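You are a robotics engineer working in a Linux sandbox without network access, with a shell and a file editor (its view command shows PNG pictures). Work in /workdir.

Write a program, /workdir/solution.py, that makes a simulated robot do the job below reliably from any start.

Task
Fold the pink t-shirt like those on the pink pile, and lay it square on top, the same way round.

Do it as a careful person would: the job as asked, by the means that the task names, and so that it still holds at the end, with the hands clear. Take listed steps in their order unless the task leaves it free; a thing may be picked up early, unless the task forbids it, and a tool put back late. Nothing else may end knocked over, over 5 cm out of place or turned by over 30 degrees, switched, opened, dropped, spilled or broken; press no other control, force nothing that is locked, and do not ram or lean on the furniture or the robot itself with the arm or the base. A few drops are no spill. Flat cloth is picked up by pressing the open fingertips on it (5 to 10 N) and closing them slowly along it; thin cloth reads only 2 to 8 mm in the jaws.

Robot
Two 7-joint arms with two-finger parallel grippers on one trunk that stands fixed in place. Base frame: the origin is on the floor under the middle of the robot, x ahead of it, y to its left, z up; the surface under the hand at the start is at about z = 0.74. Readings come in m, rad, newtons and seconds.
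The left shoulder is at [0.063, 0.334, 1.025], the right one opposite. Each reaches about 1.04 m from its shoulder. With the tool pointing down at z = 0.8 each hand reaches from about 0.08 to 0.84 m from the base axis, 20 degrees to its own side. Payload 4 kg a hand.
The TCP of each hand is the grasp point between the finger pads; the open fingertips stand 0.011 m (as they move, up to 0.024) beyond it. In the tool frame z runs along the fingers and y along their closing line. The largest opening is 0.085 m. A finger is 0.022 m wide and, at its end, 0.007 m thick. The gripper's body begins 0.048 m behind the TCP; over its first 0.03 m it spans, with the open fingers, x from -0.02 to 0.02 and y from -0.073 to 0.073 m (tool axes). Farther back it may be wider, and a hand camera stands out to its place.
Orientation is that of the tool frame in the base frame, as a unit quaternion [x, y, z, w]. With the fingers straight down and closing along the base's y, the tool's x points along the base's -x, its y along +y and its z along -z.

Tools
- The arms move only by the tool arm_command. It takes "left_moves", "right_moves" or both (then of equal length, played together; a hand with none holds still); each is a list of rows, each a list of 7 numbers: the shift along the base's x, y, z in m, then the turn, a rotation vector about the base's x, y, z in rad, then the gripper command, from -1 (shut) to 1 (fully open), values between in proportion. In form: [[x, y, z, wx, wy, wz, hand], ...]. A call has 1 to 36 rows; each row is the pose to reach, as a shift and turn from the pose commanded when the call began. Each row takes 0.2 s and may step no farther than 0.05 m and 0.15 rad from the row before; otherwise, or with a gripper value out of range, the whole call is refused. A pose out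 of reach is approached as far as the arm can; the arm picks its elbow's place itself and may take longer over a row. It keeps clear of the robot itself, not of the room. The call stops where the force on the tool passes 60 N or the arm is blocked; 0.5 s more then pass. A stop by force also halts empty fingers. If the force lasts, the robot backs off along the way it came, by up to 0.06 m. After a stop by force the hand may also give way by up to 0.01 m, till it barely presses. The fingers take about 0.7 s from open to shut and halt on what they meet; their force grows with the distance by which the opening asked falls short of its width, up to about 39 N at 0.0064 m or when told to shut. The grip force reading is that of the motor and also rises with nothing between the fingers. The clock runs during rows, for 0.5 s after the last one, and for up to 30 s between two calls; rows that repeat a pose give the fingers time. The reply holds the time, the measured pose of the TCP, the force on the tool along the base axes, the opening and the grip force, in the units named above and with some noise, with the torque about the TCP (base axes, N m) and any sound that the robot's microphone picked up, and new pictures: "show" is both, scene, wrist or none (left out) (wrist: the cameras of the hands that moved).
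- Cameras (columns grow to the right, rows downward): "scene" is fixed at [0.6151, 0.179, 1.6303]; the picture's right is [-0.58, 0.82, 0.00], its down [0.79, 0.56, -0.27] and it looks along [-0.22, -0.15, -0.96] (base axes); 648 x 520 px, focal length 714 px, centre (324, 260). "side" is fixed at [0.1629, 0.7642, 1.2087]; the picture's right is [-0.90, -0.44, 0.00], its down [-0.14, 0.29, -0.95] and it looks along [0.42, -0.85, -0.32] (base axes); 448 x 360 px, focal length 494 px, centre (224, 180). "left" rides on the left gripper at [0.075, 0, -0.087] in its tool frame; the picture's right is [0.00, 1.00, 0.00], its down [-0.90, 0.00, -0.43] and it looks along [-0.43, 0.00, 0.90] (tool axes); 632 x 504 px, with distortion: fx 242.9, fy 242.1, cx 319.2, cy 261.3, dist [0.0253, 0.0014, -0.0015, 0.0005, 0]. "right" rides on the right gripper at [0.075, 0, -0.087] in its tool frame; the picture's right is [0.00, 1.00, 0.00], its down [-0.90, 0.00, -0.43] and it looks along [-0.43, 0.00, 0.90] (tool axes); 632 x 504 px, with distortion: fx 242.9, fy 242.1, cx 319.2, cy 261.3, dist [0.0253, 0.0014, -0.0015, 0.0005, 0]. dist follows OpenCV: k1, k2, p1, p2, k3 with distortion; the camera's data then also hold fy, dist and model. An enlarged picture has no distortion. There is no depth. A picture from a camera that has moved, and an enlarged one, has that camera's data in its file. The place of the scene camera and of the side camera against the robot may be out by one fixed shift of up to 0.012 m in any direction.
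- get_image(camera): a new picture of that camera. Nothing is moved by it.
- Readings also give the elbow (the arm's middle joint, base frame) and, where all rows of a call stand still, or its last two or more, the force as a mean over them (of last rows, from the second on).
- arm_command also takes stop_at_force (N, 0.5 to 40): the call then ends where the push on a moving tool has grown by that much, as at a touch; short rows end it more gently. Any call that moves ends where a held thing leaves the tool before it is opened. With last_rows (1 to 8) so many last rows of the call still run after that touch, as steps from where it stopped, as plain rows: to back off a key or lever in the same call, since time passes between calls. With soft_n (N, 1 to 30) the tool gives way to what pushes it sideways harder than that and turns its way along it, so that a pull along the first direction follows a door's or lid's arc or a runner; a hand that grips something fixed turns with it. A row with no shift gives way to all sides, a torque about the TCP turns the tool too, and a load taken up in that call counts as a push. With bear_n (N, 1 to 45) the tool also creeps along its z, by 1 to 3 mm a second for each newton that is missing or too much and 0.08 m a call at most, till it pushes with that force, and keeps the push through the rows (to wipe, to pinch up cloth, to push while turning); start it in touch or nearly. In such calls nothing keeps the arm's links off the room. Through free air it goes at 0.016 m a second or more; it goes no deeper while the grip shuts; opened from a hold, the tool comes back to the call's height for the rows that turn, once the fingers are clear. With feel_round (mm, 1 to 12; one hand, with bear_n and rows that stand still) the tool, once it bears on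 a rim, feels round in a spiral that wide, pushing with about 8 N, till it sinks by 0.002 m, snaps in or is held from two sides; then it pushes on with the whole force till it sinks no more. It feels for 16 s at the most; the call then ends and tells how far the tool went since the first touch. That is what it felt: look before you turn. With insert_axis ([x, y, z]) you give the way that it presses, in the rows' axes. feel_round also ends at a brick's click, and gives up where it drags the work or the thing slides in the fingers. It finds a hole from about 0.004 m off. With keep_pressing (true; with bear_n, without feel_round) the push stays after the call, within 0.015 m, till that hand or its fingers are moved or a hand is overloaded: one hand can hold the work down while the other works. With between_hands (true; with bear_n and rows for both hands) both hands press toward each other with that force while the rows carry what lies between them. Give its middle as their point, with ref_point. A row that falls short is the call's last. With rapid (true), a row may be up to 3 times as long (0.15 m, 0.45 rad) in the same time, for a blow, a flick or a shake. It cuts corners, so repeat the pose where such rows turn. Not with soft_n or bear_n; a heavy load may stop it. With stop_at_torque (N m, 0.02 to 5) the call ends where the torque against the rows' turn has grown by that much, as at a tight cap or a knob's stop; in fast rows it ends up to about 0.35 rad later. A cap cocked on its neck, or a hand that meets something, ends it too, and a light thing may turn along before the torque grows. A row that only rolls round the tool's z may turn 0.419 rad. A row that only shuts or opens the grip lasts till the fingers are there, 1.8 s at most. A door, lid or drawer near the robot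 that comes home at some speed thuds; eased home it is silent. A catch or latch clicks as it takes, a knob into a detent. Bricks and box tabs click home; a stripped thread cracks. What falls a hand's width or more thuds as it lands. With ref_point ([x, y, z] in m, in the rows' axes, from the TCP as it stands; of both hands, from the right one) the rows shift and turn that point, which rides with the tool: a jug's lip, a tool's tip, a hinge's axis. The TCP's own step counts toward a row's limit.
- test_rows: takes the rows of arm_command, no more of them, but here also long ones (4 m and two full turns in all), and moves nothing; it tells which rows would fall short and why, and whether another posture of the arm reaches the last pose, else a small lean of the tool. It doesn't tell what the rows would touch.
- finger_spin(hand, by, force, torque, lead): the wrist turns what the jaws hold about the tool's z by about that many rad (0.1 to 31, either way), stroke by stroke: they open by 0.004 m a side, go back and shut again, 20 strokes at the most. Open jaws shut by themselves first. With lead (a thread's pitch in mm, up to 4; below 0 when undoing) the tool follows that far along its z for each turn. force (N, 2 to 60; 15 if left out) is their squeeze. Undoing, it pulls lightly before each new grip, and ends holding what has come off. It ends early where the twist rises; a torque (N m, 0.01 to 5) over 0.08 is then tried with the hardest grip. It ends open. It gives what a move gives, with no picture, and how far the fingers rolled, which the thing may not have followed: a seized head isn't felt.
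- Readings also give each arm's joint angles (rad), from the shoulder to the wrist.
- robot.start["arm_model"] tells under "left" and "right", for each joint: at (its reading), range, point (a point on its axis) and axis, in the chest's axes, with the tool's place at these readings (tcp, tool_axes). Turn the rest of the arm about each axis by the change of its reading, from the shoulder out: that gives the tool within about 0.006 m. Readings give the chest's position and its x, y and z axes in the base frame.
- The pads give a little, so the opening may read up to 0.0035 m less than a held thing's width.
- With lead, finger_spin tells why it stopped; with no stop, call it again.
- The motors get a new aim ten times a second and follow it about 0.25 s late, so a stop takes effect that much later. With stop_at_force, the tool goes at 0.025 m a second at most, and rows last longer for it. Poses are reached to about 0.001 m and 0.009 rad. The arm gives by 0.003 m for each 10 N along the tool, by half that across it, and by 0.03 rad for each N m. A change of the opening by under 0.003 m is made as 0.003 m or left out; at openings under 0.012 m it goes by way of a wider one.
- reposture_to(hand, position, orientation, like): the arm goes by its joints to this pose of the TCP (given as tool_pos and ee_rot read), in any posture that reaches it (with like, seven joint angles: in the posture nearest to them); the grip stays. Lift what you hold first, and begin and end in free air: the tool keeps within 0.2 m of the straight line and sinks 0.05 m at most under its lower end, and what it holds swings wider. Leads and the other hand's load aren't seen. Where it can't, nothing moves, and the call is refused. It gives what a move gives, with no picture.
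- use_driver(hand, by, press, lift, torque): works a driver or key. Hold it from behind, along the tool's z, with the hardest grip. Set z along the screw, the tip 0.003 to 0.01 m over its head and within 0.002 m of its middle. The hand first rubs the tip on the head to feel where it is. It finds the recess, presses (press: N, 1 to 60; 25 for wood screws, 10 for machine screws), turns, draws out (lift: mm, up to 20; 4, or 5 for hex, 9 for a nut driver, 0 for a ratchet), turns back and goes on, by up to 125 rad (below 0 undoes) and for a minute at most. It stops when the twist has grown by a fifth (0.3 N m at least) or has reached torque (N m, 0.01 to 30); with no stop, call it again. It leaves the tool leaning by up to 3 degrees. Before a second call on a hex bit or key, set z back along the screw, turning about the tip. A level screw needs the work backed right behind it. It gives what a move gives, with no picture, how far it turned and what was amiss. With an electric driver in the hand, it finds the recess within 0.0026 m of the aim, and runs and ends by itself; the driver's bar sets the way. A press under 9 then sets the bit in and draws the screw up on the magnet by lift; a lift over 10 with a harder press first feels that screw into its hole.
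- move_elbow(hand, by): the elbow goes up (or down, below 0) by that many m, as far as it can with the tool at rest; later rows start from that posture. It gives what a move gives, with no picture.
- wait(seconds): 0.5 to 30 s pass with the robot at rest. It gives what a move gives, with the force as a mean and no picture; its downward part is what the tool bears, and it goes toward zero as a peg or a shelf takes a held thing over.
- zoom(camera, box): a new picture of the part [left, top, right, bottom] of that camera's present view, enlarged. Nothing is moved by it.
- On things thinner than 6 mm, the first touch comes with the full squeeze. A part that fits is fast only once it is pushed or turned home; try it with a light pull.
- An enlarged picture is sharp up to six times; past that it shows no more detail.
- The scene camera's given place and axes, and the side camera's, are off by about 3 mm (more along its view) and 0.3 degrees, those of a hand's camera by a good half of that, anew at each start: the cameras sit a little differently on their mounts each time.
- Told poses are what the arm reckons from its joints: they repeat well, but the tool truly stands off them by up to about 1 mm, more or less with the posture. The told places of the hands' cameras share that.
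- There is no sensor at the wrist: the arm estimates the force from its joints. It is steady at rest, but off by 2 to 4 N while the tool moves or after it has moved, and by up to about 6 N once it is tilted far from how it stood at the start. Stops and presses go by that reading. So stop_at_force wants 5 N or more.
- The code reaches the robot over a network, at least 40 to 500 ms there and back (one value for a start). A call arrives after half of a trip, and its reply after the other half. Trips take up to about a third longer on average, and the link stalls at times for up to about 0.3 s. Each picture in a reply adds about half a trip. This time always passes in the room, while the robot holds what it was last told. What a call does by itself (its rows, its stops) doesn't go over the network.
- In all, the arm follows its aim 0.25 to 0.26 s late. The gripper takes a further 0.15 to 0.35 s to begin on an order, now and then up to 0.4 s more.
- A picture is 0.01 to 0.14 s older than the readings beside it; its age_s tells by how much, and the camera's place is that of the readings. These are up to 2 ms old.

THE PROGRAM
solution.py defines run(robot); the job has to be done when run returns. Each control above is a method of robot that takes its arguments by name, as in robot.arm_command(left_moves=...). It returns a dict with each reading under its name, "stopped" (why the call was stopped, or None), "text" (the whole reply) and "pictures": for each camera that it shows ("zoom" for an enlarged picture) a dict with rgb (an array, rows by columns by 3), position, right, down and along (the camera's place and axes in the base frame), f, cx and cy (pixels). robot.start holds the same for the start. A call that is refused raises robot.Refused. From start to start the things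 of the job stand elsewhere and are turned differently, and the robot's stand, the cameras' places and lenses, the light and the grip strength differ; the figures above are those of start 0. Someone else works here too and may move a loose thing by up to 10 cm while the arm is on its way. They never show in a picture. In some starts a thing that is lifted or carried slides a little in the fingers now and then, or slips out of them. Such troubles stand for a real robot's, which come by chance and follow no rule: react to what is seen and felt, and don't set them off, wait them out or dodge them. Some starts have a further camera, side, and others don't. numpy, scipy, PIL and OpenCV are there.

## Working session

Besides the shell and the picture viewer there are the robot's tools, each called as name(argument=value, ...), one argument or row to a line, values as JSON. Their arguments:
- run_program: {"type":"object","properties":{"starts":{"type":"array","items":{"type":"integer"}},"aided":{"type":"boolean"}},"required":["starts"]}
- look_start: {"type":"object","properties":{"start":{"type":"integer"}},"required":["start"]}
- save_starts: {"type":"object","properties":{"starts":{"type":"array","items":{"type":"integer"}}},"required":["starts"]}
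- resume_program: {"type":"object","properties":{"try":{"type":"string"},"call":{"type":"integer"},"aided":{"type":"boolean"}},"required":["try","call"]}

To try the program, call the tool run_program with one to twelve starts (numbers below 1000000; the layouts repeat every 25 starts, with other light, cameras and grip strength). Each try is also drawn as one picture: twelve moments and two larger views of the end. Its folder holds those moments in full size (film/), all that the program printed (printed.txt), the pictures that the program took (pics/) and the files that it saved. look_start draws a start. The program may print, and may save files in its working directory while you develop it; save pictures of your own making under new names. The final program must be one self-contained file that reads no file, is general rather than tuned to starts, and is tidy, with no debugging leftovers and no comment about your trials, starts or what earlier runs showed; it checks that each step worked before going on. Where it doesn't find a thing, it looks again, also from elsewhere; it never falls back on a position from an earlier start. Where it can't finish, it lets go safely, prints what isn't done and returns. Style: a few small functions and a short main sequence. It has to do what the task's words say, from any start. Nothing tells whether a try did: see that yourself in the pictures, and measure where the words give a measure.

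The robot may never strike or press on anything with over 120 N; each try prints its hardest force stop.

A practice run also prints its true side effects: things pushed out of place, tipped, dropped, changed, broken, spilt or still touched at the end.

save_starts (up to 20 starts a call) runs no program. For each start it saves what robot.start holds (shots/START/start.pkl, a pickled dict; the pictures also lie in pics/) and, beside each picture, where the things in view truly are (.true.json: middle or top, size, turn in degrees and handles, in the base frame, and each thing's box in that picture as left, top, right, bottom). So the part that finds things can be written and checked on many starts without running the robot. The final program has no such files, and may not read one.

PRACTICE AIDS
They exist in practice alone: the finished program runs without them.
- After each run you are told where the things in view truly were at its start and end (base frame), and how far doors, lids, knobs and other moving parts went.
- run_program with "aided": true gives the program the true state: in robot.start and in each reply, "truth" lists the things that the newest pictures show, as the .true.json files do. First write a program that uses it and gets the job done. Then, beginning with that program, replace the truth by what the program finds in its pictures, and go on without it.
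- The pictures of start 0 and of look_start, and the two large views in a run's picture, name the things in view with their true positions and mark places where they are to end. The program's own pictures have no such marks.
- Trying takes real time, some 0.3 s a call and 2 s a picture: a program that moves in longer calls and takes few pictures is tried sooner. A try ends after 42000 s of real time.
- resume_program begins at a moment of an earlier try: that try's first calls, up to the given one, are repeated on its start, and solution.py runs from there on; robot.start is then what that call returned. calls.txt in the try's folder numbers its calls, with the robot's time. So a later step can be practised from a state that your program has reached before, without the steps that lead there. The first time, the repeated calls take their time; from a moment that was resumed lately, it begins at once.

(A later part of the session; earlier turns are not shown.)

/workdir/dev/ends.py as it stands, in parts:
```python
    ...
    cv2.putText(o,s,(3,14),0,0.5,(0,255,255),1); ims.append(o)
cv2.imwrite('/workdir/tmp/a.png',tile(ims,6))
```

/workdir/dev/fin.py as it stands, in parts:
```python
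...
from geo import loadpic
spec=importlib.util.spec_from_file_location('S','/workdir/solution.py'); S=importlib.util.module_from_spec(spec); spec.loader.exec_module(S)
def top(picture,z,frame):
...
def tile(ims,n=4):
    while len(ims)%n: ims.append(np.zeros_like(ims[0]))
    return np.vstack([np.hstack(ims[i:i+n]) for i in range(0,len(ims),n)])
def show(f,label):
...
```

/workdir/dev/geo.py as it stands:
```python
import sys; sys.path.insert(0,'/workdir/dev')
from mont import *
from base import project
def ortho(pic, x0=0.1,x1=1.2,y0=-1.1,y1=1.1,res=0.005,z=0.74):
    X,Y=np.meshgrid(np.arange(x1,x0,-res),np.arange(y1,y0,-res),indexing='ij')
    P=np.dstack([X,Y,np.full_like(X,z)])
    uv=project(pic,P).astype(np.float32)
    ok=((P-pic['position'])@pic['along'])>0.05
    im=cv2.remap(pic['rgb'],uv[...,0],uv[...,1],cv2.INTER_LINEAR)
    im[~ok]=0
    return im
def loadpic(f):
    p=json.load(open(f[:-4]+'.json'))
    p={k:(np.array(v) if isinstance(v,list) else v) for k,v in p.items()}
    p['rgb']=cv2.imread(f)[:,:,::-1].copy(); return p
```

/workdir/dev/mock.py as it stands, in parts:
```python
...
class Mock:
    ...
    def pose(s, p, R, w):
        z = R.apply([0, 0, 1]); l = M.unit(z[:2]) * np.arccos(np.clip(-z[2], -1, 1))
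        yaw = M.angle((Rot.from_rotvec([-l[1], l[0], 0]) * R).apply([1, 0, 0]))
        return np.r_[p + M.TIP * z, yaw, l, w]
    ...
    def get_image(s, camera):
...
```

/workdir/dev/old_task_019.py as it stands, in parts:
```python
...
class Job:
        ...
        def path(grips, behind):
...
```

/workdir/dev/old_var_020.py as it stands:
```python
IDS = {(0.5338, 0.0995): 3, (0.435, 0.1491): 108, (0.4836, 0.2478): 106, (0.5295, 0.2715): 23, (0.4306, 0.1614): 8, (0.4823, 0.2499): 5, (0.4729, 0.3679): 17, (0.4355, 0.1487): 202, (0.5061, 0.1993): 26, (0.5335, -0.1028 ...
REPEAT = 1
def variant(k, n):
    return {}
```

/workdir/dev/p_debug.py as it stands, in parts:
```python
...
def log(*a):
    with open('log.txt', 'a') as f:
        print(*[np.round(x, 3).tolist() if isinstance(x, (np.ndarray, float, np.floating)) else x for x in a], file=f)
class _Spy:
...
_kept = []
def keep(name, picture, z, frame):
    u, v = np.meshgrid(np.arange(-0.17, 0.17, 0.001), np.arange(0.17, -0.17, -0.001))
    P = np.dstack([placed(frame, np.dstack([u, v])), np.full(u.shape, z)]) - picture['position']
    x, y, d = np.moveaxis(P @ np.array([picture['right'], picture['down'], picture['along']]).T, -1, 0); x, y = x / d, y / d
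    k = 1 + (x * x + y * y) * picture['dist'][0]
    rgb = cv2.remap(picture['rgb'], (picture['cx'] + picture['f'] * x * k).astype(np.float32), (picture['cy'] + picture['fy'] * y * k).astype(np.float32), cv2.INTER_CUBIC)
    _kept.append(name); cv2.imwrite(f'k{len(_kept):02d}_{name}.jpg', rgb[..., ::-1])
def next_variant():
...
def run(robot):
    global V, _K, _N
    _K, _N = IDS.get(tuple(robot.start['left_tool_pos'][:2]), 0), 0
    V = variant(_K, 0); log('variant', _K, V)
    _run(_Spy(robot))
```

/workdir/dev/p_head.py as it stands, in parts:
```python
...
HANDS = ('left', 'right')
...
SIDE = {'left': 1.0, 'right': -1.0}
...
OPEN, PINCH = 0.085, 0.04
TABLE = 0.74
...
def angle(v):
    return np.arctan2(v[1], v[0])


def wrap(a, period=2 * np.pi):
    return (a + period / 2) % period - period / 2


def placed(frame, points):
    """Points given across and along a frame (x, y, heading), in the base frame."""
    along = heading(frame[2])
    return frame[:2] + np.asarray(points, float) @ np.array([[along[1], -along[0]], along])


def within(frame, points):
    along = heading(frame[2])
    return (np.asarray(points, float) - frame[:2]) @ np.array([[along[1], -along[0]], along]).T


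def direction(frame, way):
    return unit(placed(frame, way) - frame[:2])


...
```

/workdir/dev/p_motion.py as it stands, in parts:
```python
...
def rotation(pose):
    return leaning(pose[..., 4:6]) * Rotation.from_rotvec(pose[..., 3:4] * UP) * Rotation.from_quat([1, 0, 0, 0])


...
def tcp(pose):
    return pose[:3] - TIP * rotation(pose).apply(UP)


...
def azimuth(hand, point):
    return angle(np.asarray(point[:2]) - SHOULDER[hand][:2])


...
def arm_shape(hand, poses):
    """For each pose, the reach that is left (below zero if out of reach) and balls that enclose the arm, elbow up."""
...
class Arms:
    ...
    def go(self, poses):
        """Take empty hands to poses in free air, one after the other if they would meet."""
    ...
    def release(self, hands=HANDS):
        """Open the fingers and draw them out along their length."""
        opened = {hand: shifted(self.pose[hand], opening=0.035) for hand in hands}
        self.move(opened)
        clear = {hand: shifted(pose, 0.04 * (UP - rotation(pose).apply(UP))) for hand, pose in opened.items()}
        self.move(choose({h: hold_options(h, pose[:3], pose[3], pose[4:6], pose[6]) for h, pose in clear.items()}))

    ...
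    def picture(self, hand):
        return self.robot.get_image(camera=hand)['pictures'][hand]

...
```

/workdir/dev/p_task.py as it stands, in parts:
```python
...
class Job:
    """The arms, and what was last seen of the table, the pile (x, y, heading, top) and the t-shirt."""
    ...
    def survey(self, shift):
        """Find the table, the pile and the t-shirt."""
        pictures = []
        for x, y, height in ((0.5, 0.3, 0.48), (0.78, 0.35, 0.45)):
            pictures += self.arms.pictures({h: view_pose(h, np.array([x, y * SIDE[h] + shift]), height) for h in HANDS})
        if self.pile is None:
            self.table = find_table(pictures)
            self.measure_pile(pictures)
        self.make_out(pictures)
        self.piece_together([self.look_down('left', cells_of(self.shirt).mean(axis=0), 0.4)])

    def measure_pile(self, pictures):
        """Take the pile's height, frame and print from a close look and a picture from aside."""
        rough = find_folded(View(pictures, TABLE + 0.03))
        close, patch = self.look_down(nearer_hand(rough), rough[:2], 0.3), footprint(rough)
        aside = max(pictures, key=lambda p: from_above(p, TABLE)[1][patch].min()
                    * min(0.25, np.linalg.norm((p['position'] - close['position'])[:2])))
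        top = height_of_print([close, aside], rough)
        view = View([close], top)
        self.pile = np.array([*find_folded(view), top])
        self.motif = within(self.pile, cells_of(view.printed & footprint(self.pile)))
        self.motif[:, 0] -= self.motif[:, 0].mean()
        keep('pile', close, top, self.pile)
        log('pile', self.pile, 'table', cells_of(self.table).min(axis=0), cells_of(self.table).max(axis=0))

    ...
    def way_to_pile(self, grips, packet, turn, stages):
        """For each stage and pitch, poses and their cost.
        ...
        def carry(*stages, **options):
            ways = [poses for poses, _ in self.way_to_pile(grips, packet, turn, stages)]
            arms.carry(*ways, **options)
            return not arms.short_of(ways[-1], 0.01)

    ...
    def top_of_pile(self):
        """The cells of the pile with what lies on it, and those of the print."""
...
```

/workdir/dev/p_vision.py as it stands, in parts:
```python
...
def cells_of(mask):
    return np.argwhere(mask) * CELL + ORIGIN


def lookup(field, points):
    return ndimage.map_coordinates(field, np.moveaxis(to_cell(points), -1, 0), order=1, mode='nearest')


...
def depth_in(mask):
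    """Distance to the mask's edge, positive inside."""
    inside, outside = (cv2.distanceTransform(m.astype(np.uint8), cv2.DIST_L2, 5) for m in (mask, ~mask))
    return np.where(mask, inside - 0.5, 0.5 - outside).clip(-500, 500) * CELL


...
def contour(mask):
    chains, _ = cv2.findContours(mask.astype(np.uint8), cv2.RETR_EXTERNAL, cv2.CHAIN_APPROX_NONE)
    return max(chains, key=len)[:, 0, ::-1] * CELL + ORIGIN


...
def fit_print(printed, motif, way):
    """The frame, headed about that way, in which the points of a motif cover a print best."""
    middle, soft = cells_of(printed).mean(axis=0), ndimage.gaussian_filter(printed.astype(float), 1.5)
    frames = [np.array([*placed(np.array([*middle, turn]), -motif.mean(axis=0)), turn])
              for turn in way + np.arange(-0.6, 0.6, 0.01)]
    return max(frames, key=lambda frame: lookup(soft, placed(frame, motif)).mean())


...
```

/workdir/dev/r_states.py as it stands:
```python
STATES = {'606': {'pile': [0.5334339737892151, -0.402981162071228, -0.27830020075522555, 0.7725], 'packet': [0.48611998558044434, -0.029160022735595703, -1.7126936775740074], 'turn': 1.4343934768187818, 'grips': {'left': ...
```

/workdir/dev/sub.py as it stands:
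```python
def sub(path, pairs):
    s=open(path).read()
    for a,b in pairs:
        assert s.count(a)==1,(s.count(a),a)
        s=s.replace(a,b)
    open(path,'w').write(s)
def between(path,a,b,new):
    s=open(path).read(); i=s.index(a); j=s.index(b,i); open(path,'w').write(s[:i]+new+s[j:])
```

```bash
cd /workdir/dev; cat > r_lay.py <<'E'

def zoomed(spy, camera, picture, point, half, name):
    P = np.asarray(point) - picture['position']; z = P @ picture['along']
    u, v = picture['cx'] + picture['f'] * (P @ picture['right']) / z, picture['cy'] + picture['f'] * (P @ picture['down']) / z
    h = half * picture['f'] / z; H, W = picture['rgb'].shape[:2]
    box = [int(max(0, u - h)), int(max(0, v - 0.6 * h)), int(min(W, u + h)), int(min(H, v + 0.6 * h))]
    if box[2] - box[0] > 20 and box[3] - box[1] > 20:
        _kept.append(name); cv2.imwrite(f'k{len(_kept):02d}_{name}.jpg', spy.zoom(camera=camera, box=box)['pictures']['zoom']['rgb'][..., ::-1])
def profile(job, spy):
    way = direction(job.pile, (1, 0)); yaw = azimuth('left', job.pile) + wrap(angle(way) - azimuth('left', job.pile))
    job.arms.go({'left': np.array([*placed(job.pile, (-0.27, -0.03)), TABLE + 0.08, yaw, *(1.05 * way), OPEN])})
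    zoomed(spy, 'left', job.arms.picture('left'), [*job.pile[:2], 0.79], 0.19, 'prof')
def side(job, spy):
    with contextlib.suppress(Exception):
        zoomed(spy, 'side', spy.get_image(camera='side')['pictures']['side'], [*job.pile[:2], 0.82], 0.2, 'side')
def restored(robot):
    spy = _Spy(robot); job = Job(spy)
    name, st = min(STATES.items(), key=lambda kv: np.linalg.norm(np.subtract(kv[1]['hang'], robot.start['left_tool_pos'])))
    for h in HANDS: job.arms.pose[h][6] = 0
    job.pile, job.motif = np.array(st['pile']), np.array(st['motif'])
    log('state', name, np.subtract(st['hang'], robot.start['left_tool_pos']))
    return spy, job, {h: np.array(g) for h, g in st['grips'].items()}, np.array(st['packet']), st['turn']
def report(job, spy):
    cloth, printed = job.top_of_pile()
    edge = within(job.pile, contour(cloth))
    log('check', edge.min(axis=0), edge.max(axis=0), within(job.pile, placed(fit_print(printed, job.motif, job.pile[2]), (0, 0.07))))
    profile(job, spy)
E
cat > r_exp.py <<'E'
def run(robot):
    spy, job, grips, packet, turn = restored(robot); arms = job.arms
    arms.carry(*[p for p, _ in job.way_to_pile(grips, packet, turn, [(s, 0.4) for s in (1.25, 1.6, 1.9, 2)])], speed=0.15)
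    side(job, spy)
    arms.release()
    side(job, spy)
    report(job, spy)
E
cat > rb.sh <<'E'
cd /workdir; cat dev/p_head.py dev/p_vision.py dev/p_motion.py dev/p_task.py dev/p_debug.py dev/r_states.py dev/r_lay.py dev/r_exp.py > solution.py; python3 -m py_compile solution.py
E
cat > rmock.py <<'E'
import sys; sys.path.insert(0,'/workdir/dev')
from mock import *
for name,n in (('606',6),('601',1),('611',11),('615',15)):
    m=Mock(n); st=M.STATES[name]; m.pile=np.array(st['pile'][:3]); m.stage=9; m.shirt&=False
    job=M.Job.__new__(M.Job); job.pile=np.array(st['pile'])
    hang=next(job.way_to_pile({h:np.array(g) for h,g in st['grips'].items()},np.array(st['packet']),st['turn'],[(1,.5)]))[0]
    for h,p in hang.items():
        m.st[h+'_tool_pos']=list(M.tcp(p)); m.st[h+'_ee_rot']=list(M.rotation(p).as_quat()); m.st[h+'_grip_width']=.005; m.shut[h]=True
        m.st[h+'_joint angles']=[0]*6+[-(p[3]-M.azimuth(h,p))*M.SIDE[h]]; m.st[h+'_elbow']=M.arm_shape(h,p)[1][0,M.ELBOW,:3]
    m.start=dict(m.st); m.released=lambda hands: None; m.zoom=lambda **k: {'pictures':{'zoom':{'rgb':np.zeros((9,9,3),np.uint8)}}}
    print(name); M.run(m); print(m.st['clock'])
E
cat > rv.py <<'E'
"""rv.py RUN,RUN: the kept pictures, one row a run."""
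import sys,glob,cv2,numpy as np
rows=[]
for r in sys.argv[1].split(','):
  for d in sorted(glob.glob(f'/workdir/runs/{r}*')):
    ims=[]
    for f in sorted(glob.glob(d+'/k*.jpg')):
        if len(sys.argv)>2 and not any(k in f.split('/')[-1] for k in sys.argv[2].split(',')): continue
        im=cv2.imread(f); k=300/im.shape[0]; im=cv2.resize(im,(int(im.shape[1]*k),300),interpolation=cv2.INTER_AREA)
        im=np.clip(im*1.2,0,255).astype(np.uint8)
        cv2.putText(im,d.split('/')[-1]+' '+f.split('/')[-1][:-4],(3,14),0,0.5,(0,255,255),1); ims.append(im)
    while ims:
        row=[]
        while ims and sum(i.shape[1] for i in row)+ims[0].shape[1]<=1900: row.append(ims.pop(0))
        rows.append(np.hstack(row))
W=max(r.shape[1] for r in rows)
cv2.imwrite('/workdir/tmp/a.png',np.vstack([np.pad(r,((0,0),(0,W-r.shape[1]),(0,0))) for r in rows]))
E
sh rb.sh; cd ../tmp/a; python3 ../../dev/rmock.py; cd /workdir
```

```text
606
12.0
601
12.0
611
11.600000000000001
615
   !! stage 9 t 8.4 slack -0.072 gap 0.269 [ 0.69 -0.09  0.82] [ 0.57 -0.34  1.07]
12.4
```

resume_program(
  try="033_start601",
  call=95,
  aided=true,
)

```text
start 601: the program ran to its end; ended at 294 s after 14 calls; force stops 0; side effects: none; picture: runs/034_start601/film.png
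truly, at the start (base frame, m): pink t-shirt middle [0.459, -0.018, 0.766], its own corners (two of the hem, then the upper outer ends) [[0.419, 0.011, 0.742], [0.463, -0.033, 0.767], [0.389, 0.086, 0.742], [0.413, -0.094, 0.741]], the middle of its top edge [0.556, 0.062, 0.743], 20% lying open; folded pink t-shirt middle [0.43, -0.408, 0.771], turned -69.0 degrees; folded pink t-shirt middle [0.439, -0.397, 0.75], turned -72.0 degrees
truly, at the end (base frame, m): pink t-shirt middle [0.425, -0.409, 0.797], its own corners (two of the hem, then the upper outer ends) [[0.516, -0.309, 0.789], [0.577, -0.448, 0.786], [0.49, -0.374, 0.792], [0.465, -0.462, 0.801]], the middle of its top edge [0.526, -0.38, 0.795], 24% lying open; folded pink t-shirt middle [0.439, -0.397, 0.75], turned -72.0 degrees; folded pink t-shirt middle [0.43, -0.408, 0.771], turned -69.0 degrees
```

```bash
cd /workdir; cut -c1-330 runs/034*/log.txt; python3 dev/rv.py 034
```

```text
state 601 [-0.006, -0.003, 0.004]
#1 t=268.8 real=1358 rows=36 | l:[0.3665, -0.355, 0.8721] F[1.3, -7.4, -0.6] w0.0052 e[0.19, -0.02, 1.22] q [1.2, 1.1, -0.1, 0.7, 0.5, 1.2, -0.2] | r:[0.424, -0.504, 0.8636] F[-3.1, 9.8, 0.4] w0.0044 e[0.24, -0.63, 1.26] q [-1.0, 1.0, -0.4, 1.4, -0.3, 1.5, 2.9] 
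#2 t=270.2 real=1377 rows=3 | l:[0.3141, -0.3744, 0.8295] F[4.6, -7.3, 2.1] w0.0052 e[0.2, -0.02, 1.2] q [1.2, 1.1, -0.2, 0.7, 0.4, 1.1, -0.2] | r:[0.3685, -0.5238, 0.8203] F[-4.9, 9.8, 1.1] w0.0044 e[0.23, -0.63, 1.26] q [-1.0, 1.0, -0.3, 1.5, -0.1, 1.4, 2.8] 
#3 get_image {'camera': 'side'}
   truth [[0.515, -0.308, 0.789], [0.577, -0.447, 0.787], [0.49, -0.374, 0.793], [0.464, -0.463, 0.802]] [0.525, -0.381, 0.797] 0.22 0.827 [[0.307, -0.36, 0.797], [0.37, -0.526, 0.802], [0.572, -0.465, 0.799], [0.491, -0.275, 0.796]]
   truth [0.43, -0.408, 0.771] -69.0
   truth [0.439, -0.397, 0.75] -72.0
#4 zoom {'camera': 'side', 'box': [191, 140, 358, 240]}
#5 t=273.9 real=1424 rows=1 | l:[0.3156, -0.3758, 0.8303] F[0.7, -0.2, 1.2] w0.0351 e[0.2, -0.02, 1.2] q [1.2, 1.1, -0.2, 0.7, 0.4, 1.1, -0.2] | r:[0.3678, -0.5216, 0.8204] F[-2.4, 3.2, -1.0] w0.0356 e[0.24, -0.63, 1.26] q [-1.0, 1.0, -0.3, 1.5, -0.1, 1.4, 2.8] 
#6 t=276.2 real=1436 rows=2 | l:[0.3031, -0.3613, 0.9019] F[0.3, 0.6, 0.1] w0.0351 e[0.2, -0.01, 1.23] q [1.2, 1.1, -0.3, 0.6, 0.3, 1.3, -0.1] | r:[0.3771, -0.5604, 0.8851] F[-2.8, 3.7, -0.7] w0.0356 e[0.22, -0.62, 1.28] q [-1.0, 0.9, -0.3, 1.3, -0.1, 1.6, 2.7] 
#7 get_image {'camera': 'side'}
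   truth [[0.516, -0.309, 0.789], [0.577, -0.448, 0.786], [0.49, -0.374, 0.792], [0.465, -0.462, 0.801]] [0.526, -0.38, 0.795] 0.24 0.83 [[0.297, -0.364, 0.799], [0.353, -0.511, 0.802], [0.572, -0.466, 0.798], [0.491, -0.275, 0.792]]
#8 zoom {'camera': 'side', 'box': [191, 140, 358, 240]}
#9 t=281.9 real=1439 rows=12 rapid | l:[0.4204, 0.6198, 1.1044] F[0.3, 0.9, 0.0] w0.0848 e[0.2, 0.4, 1.42] q [-0.4, 0.4, 0.4, 1.2, -0.1, 1.6, 0.2] | r:[0.4518, -0.4129, 1.0947] F[-1.8, 0.8, 0.2] w0.0853 e[0.21, -0.24, 1.41] q [0.6, 0.4, 1.3, 1.4, -0.4, 1.6, 0.4] 
#10 get_image {'camera': 'right'}
check [-0.108, -0.125] [0.108, 0.12] [-0.008, 0.068]
#11 t=289.3 real=1444 rows=12 rapid | l:[0.3084, -0.1451, 0.833] F[1.8, -1.0, 0.1] w0.0848 e[0.47, 0.27, 1.07] q [0.2, 1.5, -1.2, 2.4, -0.3, -1.2, 1.4] 
#12 move_elbow {'hand': 'left', 'by': np.float64(0.24397872212507085)}
#13 get_image {'camera': 'left'}
#14 zoom {'camera': 'left', 'box': [147, 27, 444, 205]}
```

View /workdir/tmp/a.png

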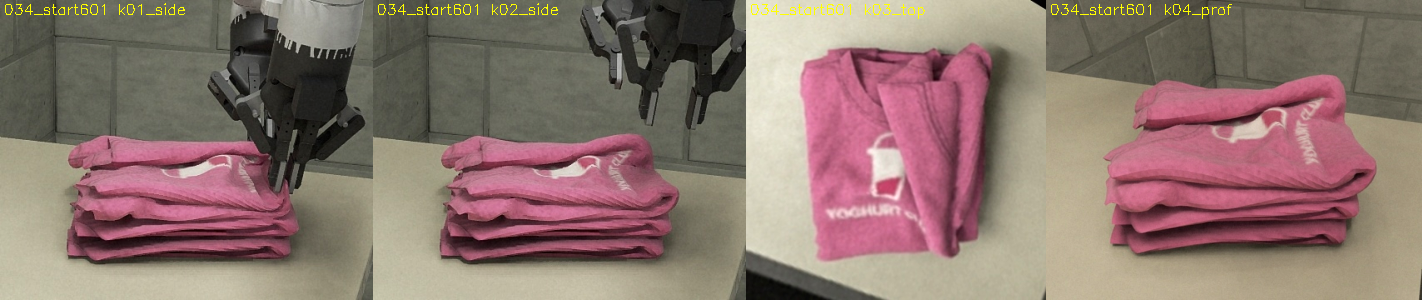

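```bash
cd /workdir/dev; ls ../runs/034*/pics; cat ../runs/034*/calls.txt | tail -16 | head -4; cat > chk.py <<'E'
from fin import *
from scipy import ndimage
import pickle,os
cache=pickle.load(open('chk.pkl','rb')) if os.path.exists('chk.pkl') else {}
for d in sorted(glob.glob('/workdir/runs/03[23]_*')+glob.glob('/workdir/runs/02[67]_*')):
    if d in cache: continue
    fs=sorted(f for f in glob.glob(d+'/pics/*.png') if ('left' in f or 'right' in f) and '000_' not in f)
    job=S.Job.__new__(S.Job); job.pile=None
    ps=[loadpic(f) for f in fs[:4]]
    job.look_down=lambda *a: loadpic(fs[4]); job.measure_pile(ps)
    cache[d]=(job.pile,job.motif,fs[-1])
cache['x034']=cache['/workdir/runs/033_start601'][:2]+(sorted(glob.glob('/workdir/runs/034*/pics/*right.png'))[-1],)
pickle.dump(cache,open('chk.pkl','wb'))
for d,(pile,motif,f) in cache.items():
    job=S.Job.__new__(S.Job); job.pile=pile; job.look_down=lambda *a: loadpic(f)
    try: cloth,printed=job.top_of_pile()
    except S.Setback: continue
    fr=S.fit_print(printed,motif,pile[2]); P=S.within(fr,S.cells_of(printed)); E=S.within(fr,S.contour(cloth))
    near=(S.lookup(S.depth_in(printed),S.placed(fr,motif))>-0.005).mean()
    print(d[-12:], 'ratio %.2f near %.2f'%(printed.sum()/len(motif),near),'turn %.2f'%S.wrap(fr[2]-pile[2]),'span',np.round(np.ptp(P,axis=0)-np.ptp(motif,axis=0),3),'text to fold %.3f'%(np.percentile(P[:,1],2)-E[np.abs(E[:,0])<.03,1].min()))
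E
python3 chk.py
```

```text
126_side.json
126_side.png
127_zoom.json
127_zoom.png
131_side.json
131_side.png
132_zoom.json
132_zoom.png
134_right.json
134_right.png
138_left.json
138_left.png
139_zoom.json
139_zoom.png
94 251.3 s arm_command
95 259.9 s arm_command
96 268.8 s arm_command
97 270.2 s arm_commandTraceback (most recent call last):
  File "/workdir/dev/chk.py", line 10, in <module>
    job.look_down=lambda *a: loadpic(fs[4]); job.measure_pile(ps)
                                             ~~~~~~~~~~~~~~~~^^^^
  File "/workdir/solution.py", line 794, in measure_pile
    log('pile', self.pile, 'table', cells_of(self.table).min(axis=0), cells_of(self.table).max(axis=0))
                                             ^^^^^^^^^^
AttributeError: 'Job' object has no attribute 'table'
```

View /workdir/runs/034_start601/film.png

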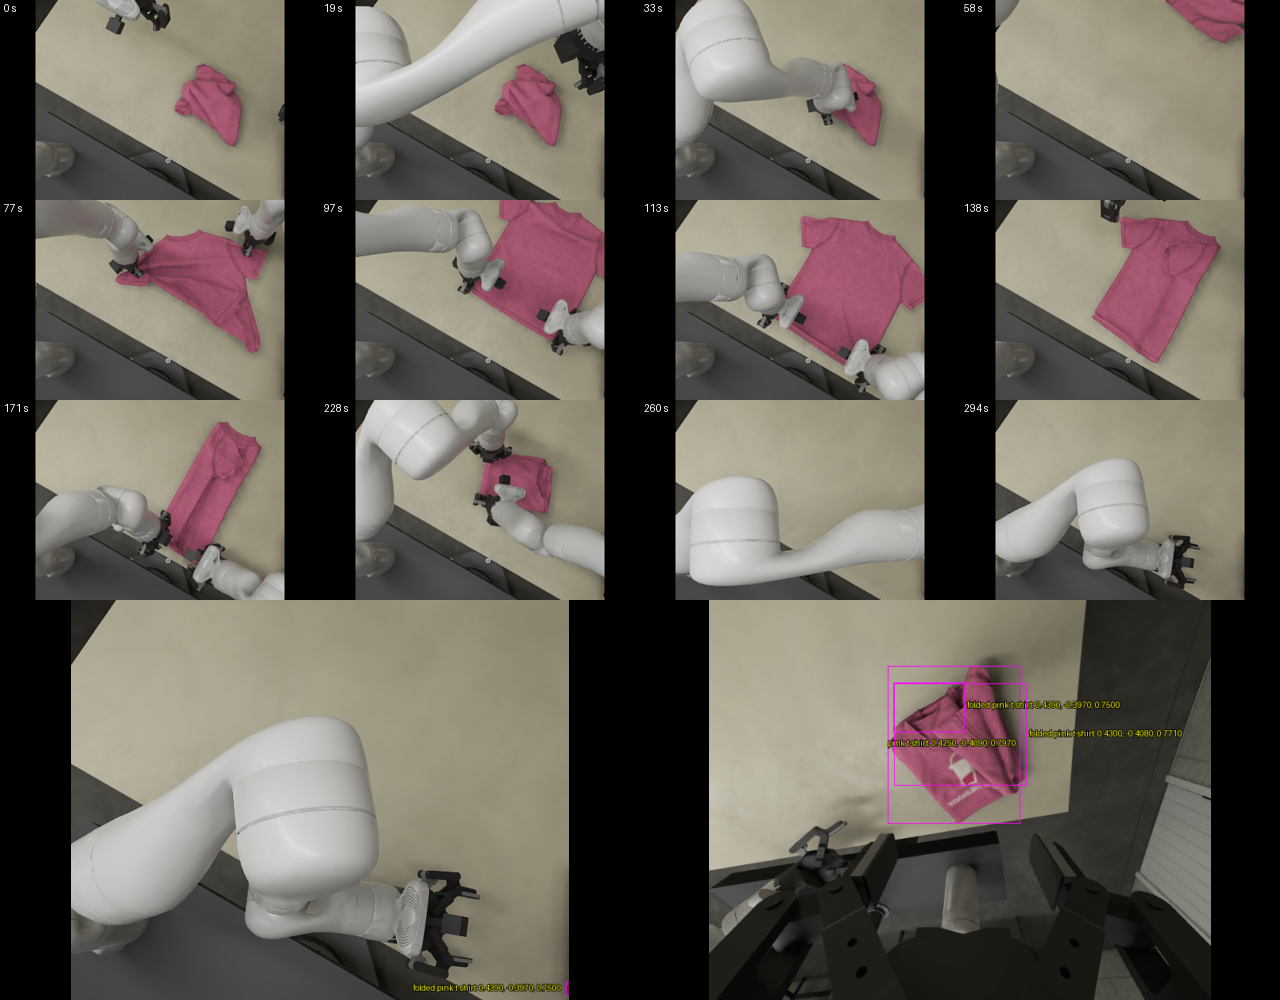

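```bash
cd /workdir/dev; sed -i "s#'/workdir/solution.py'#'/workdir/dev/final_032.py'#" fin.py; rm -f k0*.jpg log.txt; python3 chk.py; python3 - <<'E'
from sub import *
sub('r_lay.py',[("""    return spy, job, {h: np.array(g) for h, g in st['grips'].items()}, np.array(st['packet']), st['turn']""",
"""    grips, packet, turn = {h: np.array(g) for h, g in st['grips'].items()}, np.array(st['packet']), st['turn']
    hang = next(job.way_to_pile(grips, packet, turn, [(1, .5)]))[0]
    for h in HANDS:
        log(h, 'is', job.arms.pose[h], 'planned', hang[h])
        grips[h][3] += np.pi * np.round((job.arms.pose[h][3] - hang[h][3]) / np.pi)
    return spy, job, grips, packet, turn""")])
E
sh rb.sh
```

```text
026_start500 ratio 1.03 near 1.00 turn 0.04 span [ 0.008 -0.004] text to fold 0.058
026_start502 ratio 1.15 near 1.00 turn -0.03 span [0.006 0.007] text to fold 0.055
026_start503 ratio 1.05 near 1.00 turn -0.05 span [0.007 0.005] text to fold 0.051
026_start504 ratio 1.21 near 1.00 turn -0.15 span [0.008 0.007] text to fold 0.057
026_start508 ratio 1.15 near 1.00 turn 0.05 span [0.009 0.001] text to fold 0.053
026_start509 ratio 1.21 near 1.00 turn -0.09 span [0.012 0.002] text to fold 0.049
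026_start511 ratio 1.08 near 1.00 turn -0.07 span [0.008 0.001] text to fold 0.057
026_start516 ratio 1.04 near 0.96 turn -0.04 span [ 0.01  -0.005] text to fold 0.053
026_start518 ratio 1.27 near 1.00 turn -0.33 span [0.009 0.014] text to fold 0.051
026_start520 ratio 1.14 near 1.00 turn 0.04 span [0.005 0.003] text to fold 0.051
026_start521 ratio 1.14 near 1.00 turn 0.03 span [0.01 0.  ] text to fold 0.063
026_start523 ratio 1.07 near 1.00 turn 0.01 span [ 0.008 -0.005] text to fold 0.051
027_start501 ratio 0.85 near 0.74 turn -0.13 span [0.009 0.001] text to fold 0.051
027_start506 ratio 1.24 near 1.00 turn 0.00 span [0.01 0.01] text to fold 0.056
027_start510 ratio 1.05 near 0.99 turn -0.34 span [ 0.009 -0.002] text to fold 0.075
027_start515 ratio 1.13 near 1.00 turn -0.02 span [ 0.009 -0.001] text to fold 0.049
027_start517 ratio 1.28 near 1.00 turn -0.03 span [0.008 0.012] text to fold 0.063
027_start522 ratio 1.06 near 1.00 turn -0.10 span [ 0.004 -0.003] text to fold 0.060
027_start524 ratio 1.07 near 1.00 turn 0.04 span [0.004 0.001] text to fold 0.049
027_start528 ratio 1.08 near 1.00 turn 0.04 span [ 0.008 -0.003] text to fold 0.048
027_start529 ratio 1.19 near 1.00 turn -0.04 span [0.003 0.013] text to fold 0.064
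027_start543 ratio 1.16 near 1.00 turn -0.07 span [0.003 0.01 ] text to fold 0.044
027_start546 ratio 1.15 near 1.00 turn 0.05 span [0.011 0.007] text to fold 0.053
027_start568 ratio 1.15 near 1.00 turn 0.02 span [ 0.008 -0.001] text to fold 0.051
032_start505 ratio 1.14 near 1.00 turn 0.02 span [0.009 0.   ] text to fold 0.065
032_start507 ratio 1.08 near 0.99 turn 0.07 span [ 0.01  -0.002] text to fold 0.051
032_start512 ratio 1.13 near 1.00 turn -0.01 span [0.007 0.   ] text to fold 0.048
032_start513 ratio 1.06 near 1.00 turn 0.04 span [ 0.007 -0.   ] text to fold 0.052
032_start514 ratio 1.11 near 1.00 turn -0.08 span [0.005 0.   ] text to fold 0.050
032_start519 ratio 1.02 near 1.00 turn 0.01 span [0.003 0.003] text to fold 0.068
032_start527 ratio 1.06 near 1.00 turn -0.12 span [0.005 0.   ] text to fold 0.051
032_start534 ratio 1.14 near 1.00 turn 0.01 span [0.008 0.004] text to fold 0.054
032_start535 ratio 1.09 near 1.00 turn 0.05 span [ 0.005 -0.002] text to fold 0.061
032_start542 ratio 1.11 near 1.00 turn 0.03 span [0.006 0.006] text to fold 0.050
032_start554 ratio 1.10 near 1.00 turn -0.04 span [0.006 0.001] text to fold 0.056
032_start593 ratio 1.08 near 1.00 turn -0.04 span [ 0.007 -0.   ] text to fold 0.059
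033_start600 ratio 1.20 near 1.00 turn 0.04 span [0.011 0.009] text to fold 0.060
033_start601 ratio 0.91 near 0.82 turn -0.03 span [ 0.006 -0.006] text to fold 0.050
033_start603 ratio 1.18 near 1.00 turn -0.09 span [0.005 0.006] text to fold 0.058
033_start606 ratio 1.02 near 0.99 turn -0.02 span [0.01  0.001] text to fold 0.047
033_start608 ratio 1.08 near 1.00 turn 0.03 span [0.005 0.002] text to fold 0.050
033_start611 ratio 1.19 near 1.00 turn -0.03 span [0.014 0.01 ] text to fold 0.063
033_start615 ratio 1.10 near 1.00 turn -0.01 span [0.003 0.006] text to fold 0.046
033_start616 ratio 1.01 near 1.00 turn -0.03 span [ 0.009 -0.004] text to fold 0.052
033_start620 ratio 1.15 near 1.00 turn -0.02 span [0.007 0.002] text to fold 0.050
033_start621 ratio 1.03 near 1.00 turn 0.01 span [0.012 0.   ] text to fold 0.059
033_start622 ratio 1.07 near 1.00 turn 0.01 span [ 0.007 -0.002] text to fold 0.072
033_start623 ratio 1.14 near 1.00 turn -0.06 span [0.005 0.006] text to fold 0.050
x034 ratio 0.67 near 0.74 turn -0.09 span [-0.05 -0.01] text to fold 0.046
```

resume_program(
  try="033_start601",
  call=95,
  aided=true,
)

```text
start 601: the program ran to its end; ended at 284 s after 12 calls; force stops 0; side effects: none; picture: runs/035_start601/film.png
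truly, at the start (base frame, m): pink t-shirt middle [0.459, -0.018, 0.766], its own corners (two of the hem, then the upper outer ends) [[0.419, 0.011, 0.742], [0.463, -0.033, 0.767], [0.389, 0.086, 0.742], [0.413, -0.094, 0.741]], the middle of its top edge [0.556, 0.062, 0.743], 20% lying open; folded pink t-shirt middle [0.43, -0.408, 0.771], turned -69.0 degrees; folded pink t-shirt middle [0.439, -0.397, 0.75], turned -72.0 degrees
truly, at the end (base frame, m): pink t-shirt middle [0.419, -0.413, 0.797], its own corners (two of the hem, then the upper outer ends) [[0.511, -0.322, 0.787], [0.552, -0.426, 0.791], [0.447, -0.346, 0.802], [0.45, -0.445, 0.794]], the middle of its top edge [0.531, -0.377, 0.791], 25% lying open; folded pink t-shirt middle [0.436, -0.397, 0.75], turned -71.0 degrees; folded pink t-shirt middle [0.428, -0.409, 0.771], turned -69.0 degrees
```

```bash
cd /workdir; cut -c1-330 runs/035*/log.txt; python3 dev/rv.py 035
```

```text
state 601 [-0.006, -0.003, 0.004]
left is [0.552, -0.299, 1.022, -1.424, 0.638, -0.597, 0.0] planned [0.549, -0.292, 1.024, -1.357, 0.758, -0.132, 0.0]
right is [0.597, -0.432, 1.02, -1.164, 0.375, 0.408, 0.0] planned [0.597, -0.427, 1.024, 2.285, 0.098, 1.105, 0.0]
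#1 t=265.8 real=179 rows=20 | l:[0.313, -0.3718, 0.8274] F[1.5, -1.6, 2.9] w0.0047 e[0.2, -0.03, 1.2] q [1.2, 1.1, -0.2, 0.7, 0.3, 1.1, -0.1] | r:[0.3695, -0.527, 0.8199] F[-2.8, 3.6, 0.0] w0.0047 e[0.32, -0.56, 1.27] q [-0.7, 1.0, 0.3, 1.5, -0.5, 1.5, -0.0] 
#2 get_image {'camera': 'side'}
   truth [[0.511, -0.322, 0.788], [0.551, -0.427, 0.792], [0.446, -0.346, 0.802], [0.449, -0.446, 0.794]] [0.53, -0.377, 0.793] 0.23 0.827 [[0.305, -0.358, 0.796], [0.358, -0.518, 0.791], [0.551, -0.48, 0.804], [0.495, -0.29, 0.809]]
   truth [0.428, -0.409, 0.771] -69.0
   truth [0.436, -0.397, 0.75] -71.0
#3 zoom {'camera': 'side', 'box': [191, 140, 358, 240]}
   truth [[0.511, -0.322, 0.788], [0.551, -0.427, 0.792], [0.446, -0.346, 0.802], [0.449, -0.446, 0.794]] [0.53, -0.377, 0.793] 0.23 0.827 [[0.305, -0.358, 0.797], [0.358, -0.518, 0.791], [0.551, -0.48, 0.804], [0.495, -0.289, 0.809]]
#4 t=268.8 real=219 rows=1 | l:[0.3121, -0.3711, 0.8269] F[0.7, -0.4, 0.8] w0.0348 e[0.2, -0.02, 1.2] q [1.2, 1.1, -0.2, 0.7, 0.3, 1.1, -0.1] | r:[0.3697, -0.527, 0.82] F[-1.7, 1.9, -0.8] w0.0348 e[0.32, -0.56, 1.27] q [-0.7, 1.0, 0.3, 1.5, -0.5, 1.5, -0.0] 
#5 t=270.2 real=231 rows=2 | l:[0.3049, -0.3649, 0.9055] F[0.3, -0.6, 1.7] w0.0348 e[0.19, -0.01, 1.24] q [1.2, 1.0, -0.2, 0.6, 0.3, 1.3, -0.1] | r:[0.3759, -0.5559, 0.8875] F[-2.9, 2.3, -1.1] w0.0348 e[0.3, -0.55, 1.29] q [-0.7, 0.9, 0.3, 1.3, -0.5, 1.7, -0.1] 
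#6 get_image {'camera': 'side'}
   truth [[0.511, -0.322, 0.787], [0.552, -0.426, 0.791], [0.447, -0.346, 0.802], [0.45, -0.445, 0.794]] [0.531, -0.377, 0.791] 0.25 0.821 [[0.296, -0.358, 0.799], [0.35, -0.522, 0.807], [0.551, -0.479, 0.803], [0.497, -0.289, 0.808]]
#7 zoom {'camera': 'side', 'box': [191, 140, 358, 240]}
#8 t=275.6 real=236 rows=12 rapid | l:[0.4206, 0.6185, 1.1051] F[0.5, 1.8, 1.1] w0.0853 e[0.2, 0.4, 1.42] q [-0.4, 0.4, 0.4, 1.2, -0.1, 1.6, 0.2] | r:[0.4522, -0.4138, 1.0944] F[-1.7, -0.1, 1.1] w0.0853 e[0.16, -0.35, 1.43] q [-0.2, 0.2, 0.1, 1.4, -0.0, 1.5, 0.0] 
#9 get_image {'camera': 'right'}
check [-0.103, -0.131] [0.108, 0.117] [-0.001, 0.074]
#10 t=282.3 real=240 rows=12 rapid | l:[0.3072, -0.1452, 0.8323] F[0.1, -0.8, -0.9] w0.0853 e[0.22, 0.05, 1.29] q [1.1, 0.9, 0.2, 2.4, -2.8, 1.2, 3.1] 
#11 get_image {'camera': 'left'}
#12 zoom {'camera': 'left', 'box': [147, 28, 443, 205]}
```

View /workdir/tmp/a.png

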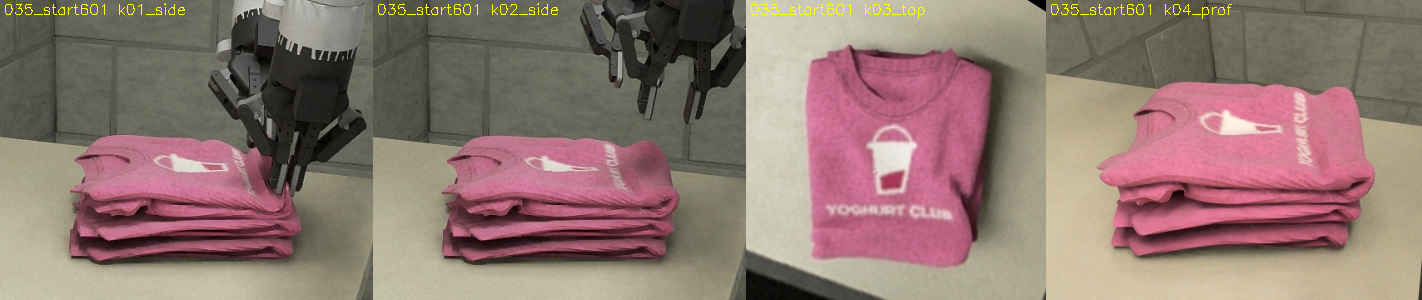

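```bash
cd /workdir/dev; cat > chk2.py <<'E'
from fin import *
import pickle
cache=pickle.load(open('chk.pkl','rb')); X=[]
for d,(pile,motif,f) in cache.items():
    if '510' in d: continue
    job=S.Job.__new__(S.Job); job.pile=pile.copy(); job.look_down=lambda *a: loadpic(f)
    cloth,printed=job.top_of_pile()
    if '518' in d: continue
    fr=S.fit_print(printed,motif,pile[2]); collar=S.within(pile,S.placed(fr,(0,0.07))); edge=S.within(pile,S.contour(cloth)); E=S.within(fr,S.contour(cloth))
    X.append((edge[:,1].max()-collar[1],E[:,1].max()-0.07,edge[:,1].min(),edge[:,1].max(),collar[0],d[-12:],f))
X.sort(reverse=True)
for x in X: print(x[5],np.round(x[:5],3))
ims=[show(x[6],x[5][-3:]+' %.3f'%x[0]) for x in X[:10]+X[-5:]]
cv2.imwrite('/workdir/tmp/a.png',tile(ims,5))
E
python3 chk2.py; grep -n -A14 "def release" old_motion_011.py; grep -n -B3 -A3 -i "comb" old_task_01[145].py old_var_020.py | head -60
```

```text
033_start615 [ 0.061  0.061 -0.121  0.134 -0.003]
033_start606 [ 0.06   0.06  -0.119  0.132 -0.004]
027_start543 [ 0.057  0.058 -0.124  0.126  0.013]
026_start504 [ 0.056  0.048 -0.156  0.104  0.032]
026_start516 [ 0.055  0.057 -0.123  0.132  0.002]
033_start623 [ 0.054  0.05  -0.125  0.127  0.007]
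027_start546 [ 0.053  0.053 -0.129  0.119 -0.015]
032_start512 [ 0.053  0.052 -0.122  0.128  0.007]
x034 [ 0.052  0.06  -0.125  0.12  -0.009]
027_start515 [ 0.051  0.05  -0.119  0.128  0.006]
032_start507 [ 0.05   0.052 -0.129  0.122 -0.014]
032_start542 [ 0.05   0.049 -0.124  0.124 -0.003]
026_start503 [ 0.05   0.047 -0.141  0.113 -0.002]
033_start608 [ 0.05   0.051 -0.118  0.128 -0.009]
027_start506 [ 0.049  0.049 -0.121  0.132 -0.005]
032_start514 [ 0.049  0.048 -0.123  0.125  0.011]
032_start527 [ 0.049  0.053 -0.127  0.12   0.018]
027_start528 [ 0.049  0.05  -0.125  0.121 -0.005]
026_start509 [ 0.049  0.046 -0.12   0.121  0.015]
026_start508 [ 0.048  0.045 -0.118  0.131 -0.013]
027_start568 [ 0.048  0.047 -0.124  0.121 -0.001]
033_start603 [ 0.048  0.043 -0.124  0.128  0.016]
026_start520 [ 0.046  0.044 -0.125  0.123 -0.016]
032_start513 [ 0.046  0.044 -0.125  0.122 -0.01 ]
026_start500 [ 0.045  0.043 -0.126  0.127 -0.014]
026_start502 [ 0.045  0.047 -0.121  0.126  0.003]
027_start524 [ 0.044  0.045 -0.115  0.127  0.001]
026_start521 [ 0.044  0.042 -0.124  0.13  -0.   ]
033_start616 [ 0.044  0.045 -0.128  0.116 -0.005]
033_start620 [ 0.043  0.044 -0.117  0.127 -0.002]
033_start611 [ 0.043  0.041 -0.132  0.119  0.009]
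033_start600 [ 0.043  0.041 -0.12   0.129 -0.003]
026_start523 [ 0.043  0.042 -0.124  0.118 -0.008]
032_start534 [ 0.042  0.041 -0.119  0.124  0.   ]
032_start554 [ 0.042  0.041 -0.119  0.127  0.003]
027_start529 [ 0.041  0.039 -0.128  0.125  0.014]
032_start593 [ 0.041  0.041 -0.126  0.123  0.005]
032_start535 [ 0.04   0.037 -0.126  0.124 -0.018]
033_start621 [ 0.04   0.039 -0.118  0.128 -0.004]
027_start522 [ 0.039  0.034 -0.126  0.122  0.019]
033_start601 [ 0.039  0.041 -0.123  0.119  0.006]
027_start517 [ 0.038  0.039 -0.119  0.132 -0.007]
026_start511 [ 0.037  0.038 -0.128  0.118  0.005]
027_start501 [ 0.034  0.037 -0.129  0.12   0.009]
032_start519 [ 0.033  0.032 -0.121  0.132 -0.008]
032_start505 [ 0.031  0.031 -0.124  0.12  -0.009]
033_start622 [ 0.024  0.024 -0.126  0.119  0.002]
229:    def release(self, hands=HANDS, onward=None):
230-        """Open the fingers and draw them out along their length, or onward over the edge that they held."""
231-        opened = {hand: shifted(self.pose[hand], opening=0.035) for hand in hands}
232-        self.move(opened)
233-        steps = [{hand: 0.04 * (UP - rotation(pose).apply(UP)) for hand, pose in opened.items()}]
234-        if onward is not None:
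235-            steps = [{hand: np.array([*(ahead * onward), up]) for hand in hands} for ahead, up in ((0.04, 0.012), (0.05, 0.07))]
236-        self.move(*(choose({hand: hold_options(hand, pose[:3] + step[hand], pose[3], pose[4:6], pose[6])
237-                            for hand, pose in opened.items()}) for step in steps))
238-
239-    def pictures(self, poses):
240-        self.go(poses)
241-        return [self.robot.get_image(camera=hand)['pictures'][hand] for hand in poses]
242-
old_task_011.py-275-
old_task_011.py-276-    # Folding
old_task_011.py-277-
old_task_011.py:278:    def fold(self, points, creases, way, arc, land, pitch, comb):
old_task_011.py-279-        """Take two points of an edge over their creases, which are square to the fold's direction."""
old_task_011.py-280-        def path(grips, behind):
old_task_011.py-281-            ways, cost = [], 0
--
old_task_011.py-299-        ways = path(self.arms.pose, 0)[0]
old_task_011.py-300-        log('fold', *self.arms.pose.values(), *ways[-1].values())
old_task_011.py-301-        self.arms.carry(*ways, speed=0.15)
old_task_011.py:302:        self.arms.release(onward=way if comb else None)
old_task_011.py-303-
old_task_011.py-304-    def fold_sides(self, frame):
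old_task_011.py-305-        """Fold each side with its sleeve on to the back, a little farther at the hem; returns the t-shirt's frame."""
--
old_task_011.py-312-            corner, flank = (edge_near(self.shirt, hem + 0.04 * out + up * along, out) for up in (0.025, 0.07))
old_task_011.py-313-            log('side', side, within(frame, [cuff, sleeve, hem, corner, flank]))
old_task_011.py-314-            creases = placed(frame, (side * V['shoulder'], 0)), flank - (HEM[0, 0] - V['hem']) * out
old_task_011.py:315:            self.fold([sleeve - 0.005 * out, corner - 0.003 * out], creases, -out, 0.11, 0.018, 0.9, V['comb_side'])
old_task_011.py-316-            self.look(placed(frame, (0, -LENGTH / 2)))
old_task_011.py-317-            frame, error = fit_outline(self.shirt, folded_outline(folded), 0.02, frame)
old_task_011.py-318-            log('frame', frame, error, *box_around(self.shirt, frame[2]))
--
old_task_011.py-326-        middle = np.mean([edge_near(self.shirt, placed(frame, (side * V['hem'], 0.04 - LENGTH)), direction(frame, (side, 0)))
old_task_011.py-327-                          for side in (-1, 1)], axis=0) - 0.04 * along
old_task_011.py-328-        points = [edge_near(self.shirt, middle + 0.068 * direction(frame, (side, 0)), -along) + 0.008 * along for side in (-1, 1)]
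old_task_011.py:329:        self.fold(points, placed(frame, [(0, V['crease'] - LENGTH / 2)] * 2), along, 0.15, 0.028, 0.5, V['comb_half'])
old_task_011.py-330-        self.look(placed(frame, (0, -LENGTH / 4)), 0.33, TABLE + 0.015)
old_task_011.py-331-        return frame[2] + np.pi
old_task_011.py-332-
--
old_task_014.py-276-
old_task_014.py-277-    # Folding
old_task_014.py-278-
old_task_014.py:279:    def fold(self, points, creases, way, arc, land, pitch, comb):
old_task_014.py-280-        """Take two points of an edge over their creases, which are square to the fold's direction."""
old_task_014.py-281-        def path(grips, behind):
old_task_014.py-282-            ways, cost = [], 0
--
old_task_014.py-300-        ways = path(self.arms.pose, 0)[0]
old_task_014.py-301-        log('fold', *self.arms.pose.values(), *ways[-1].values())
old_task_014.py-302-        self.arms.carry(*ways, speed=0.15)
old_task_014.py:303:        self.arms.release(onward=way if comb else None)
old_task_014.py-304-
old_task_014.py-305-    def fold_sides(self, frame):
old_task_014.py-306-        """Fold each side with its sleeve on to the back, a little farther at the hem; returns the t-shirt's frame."""
```

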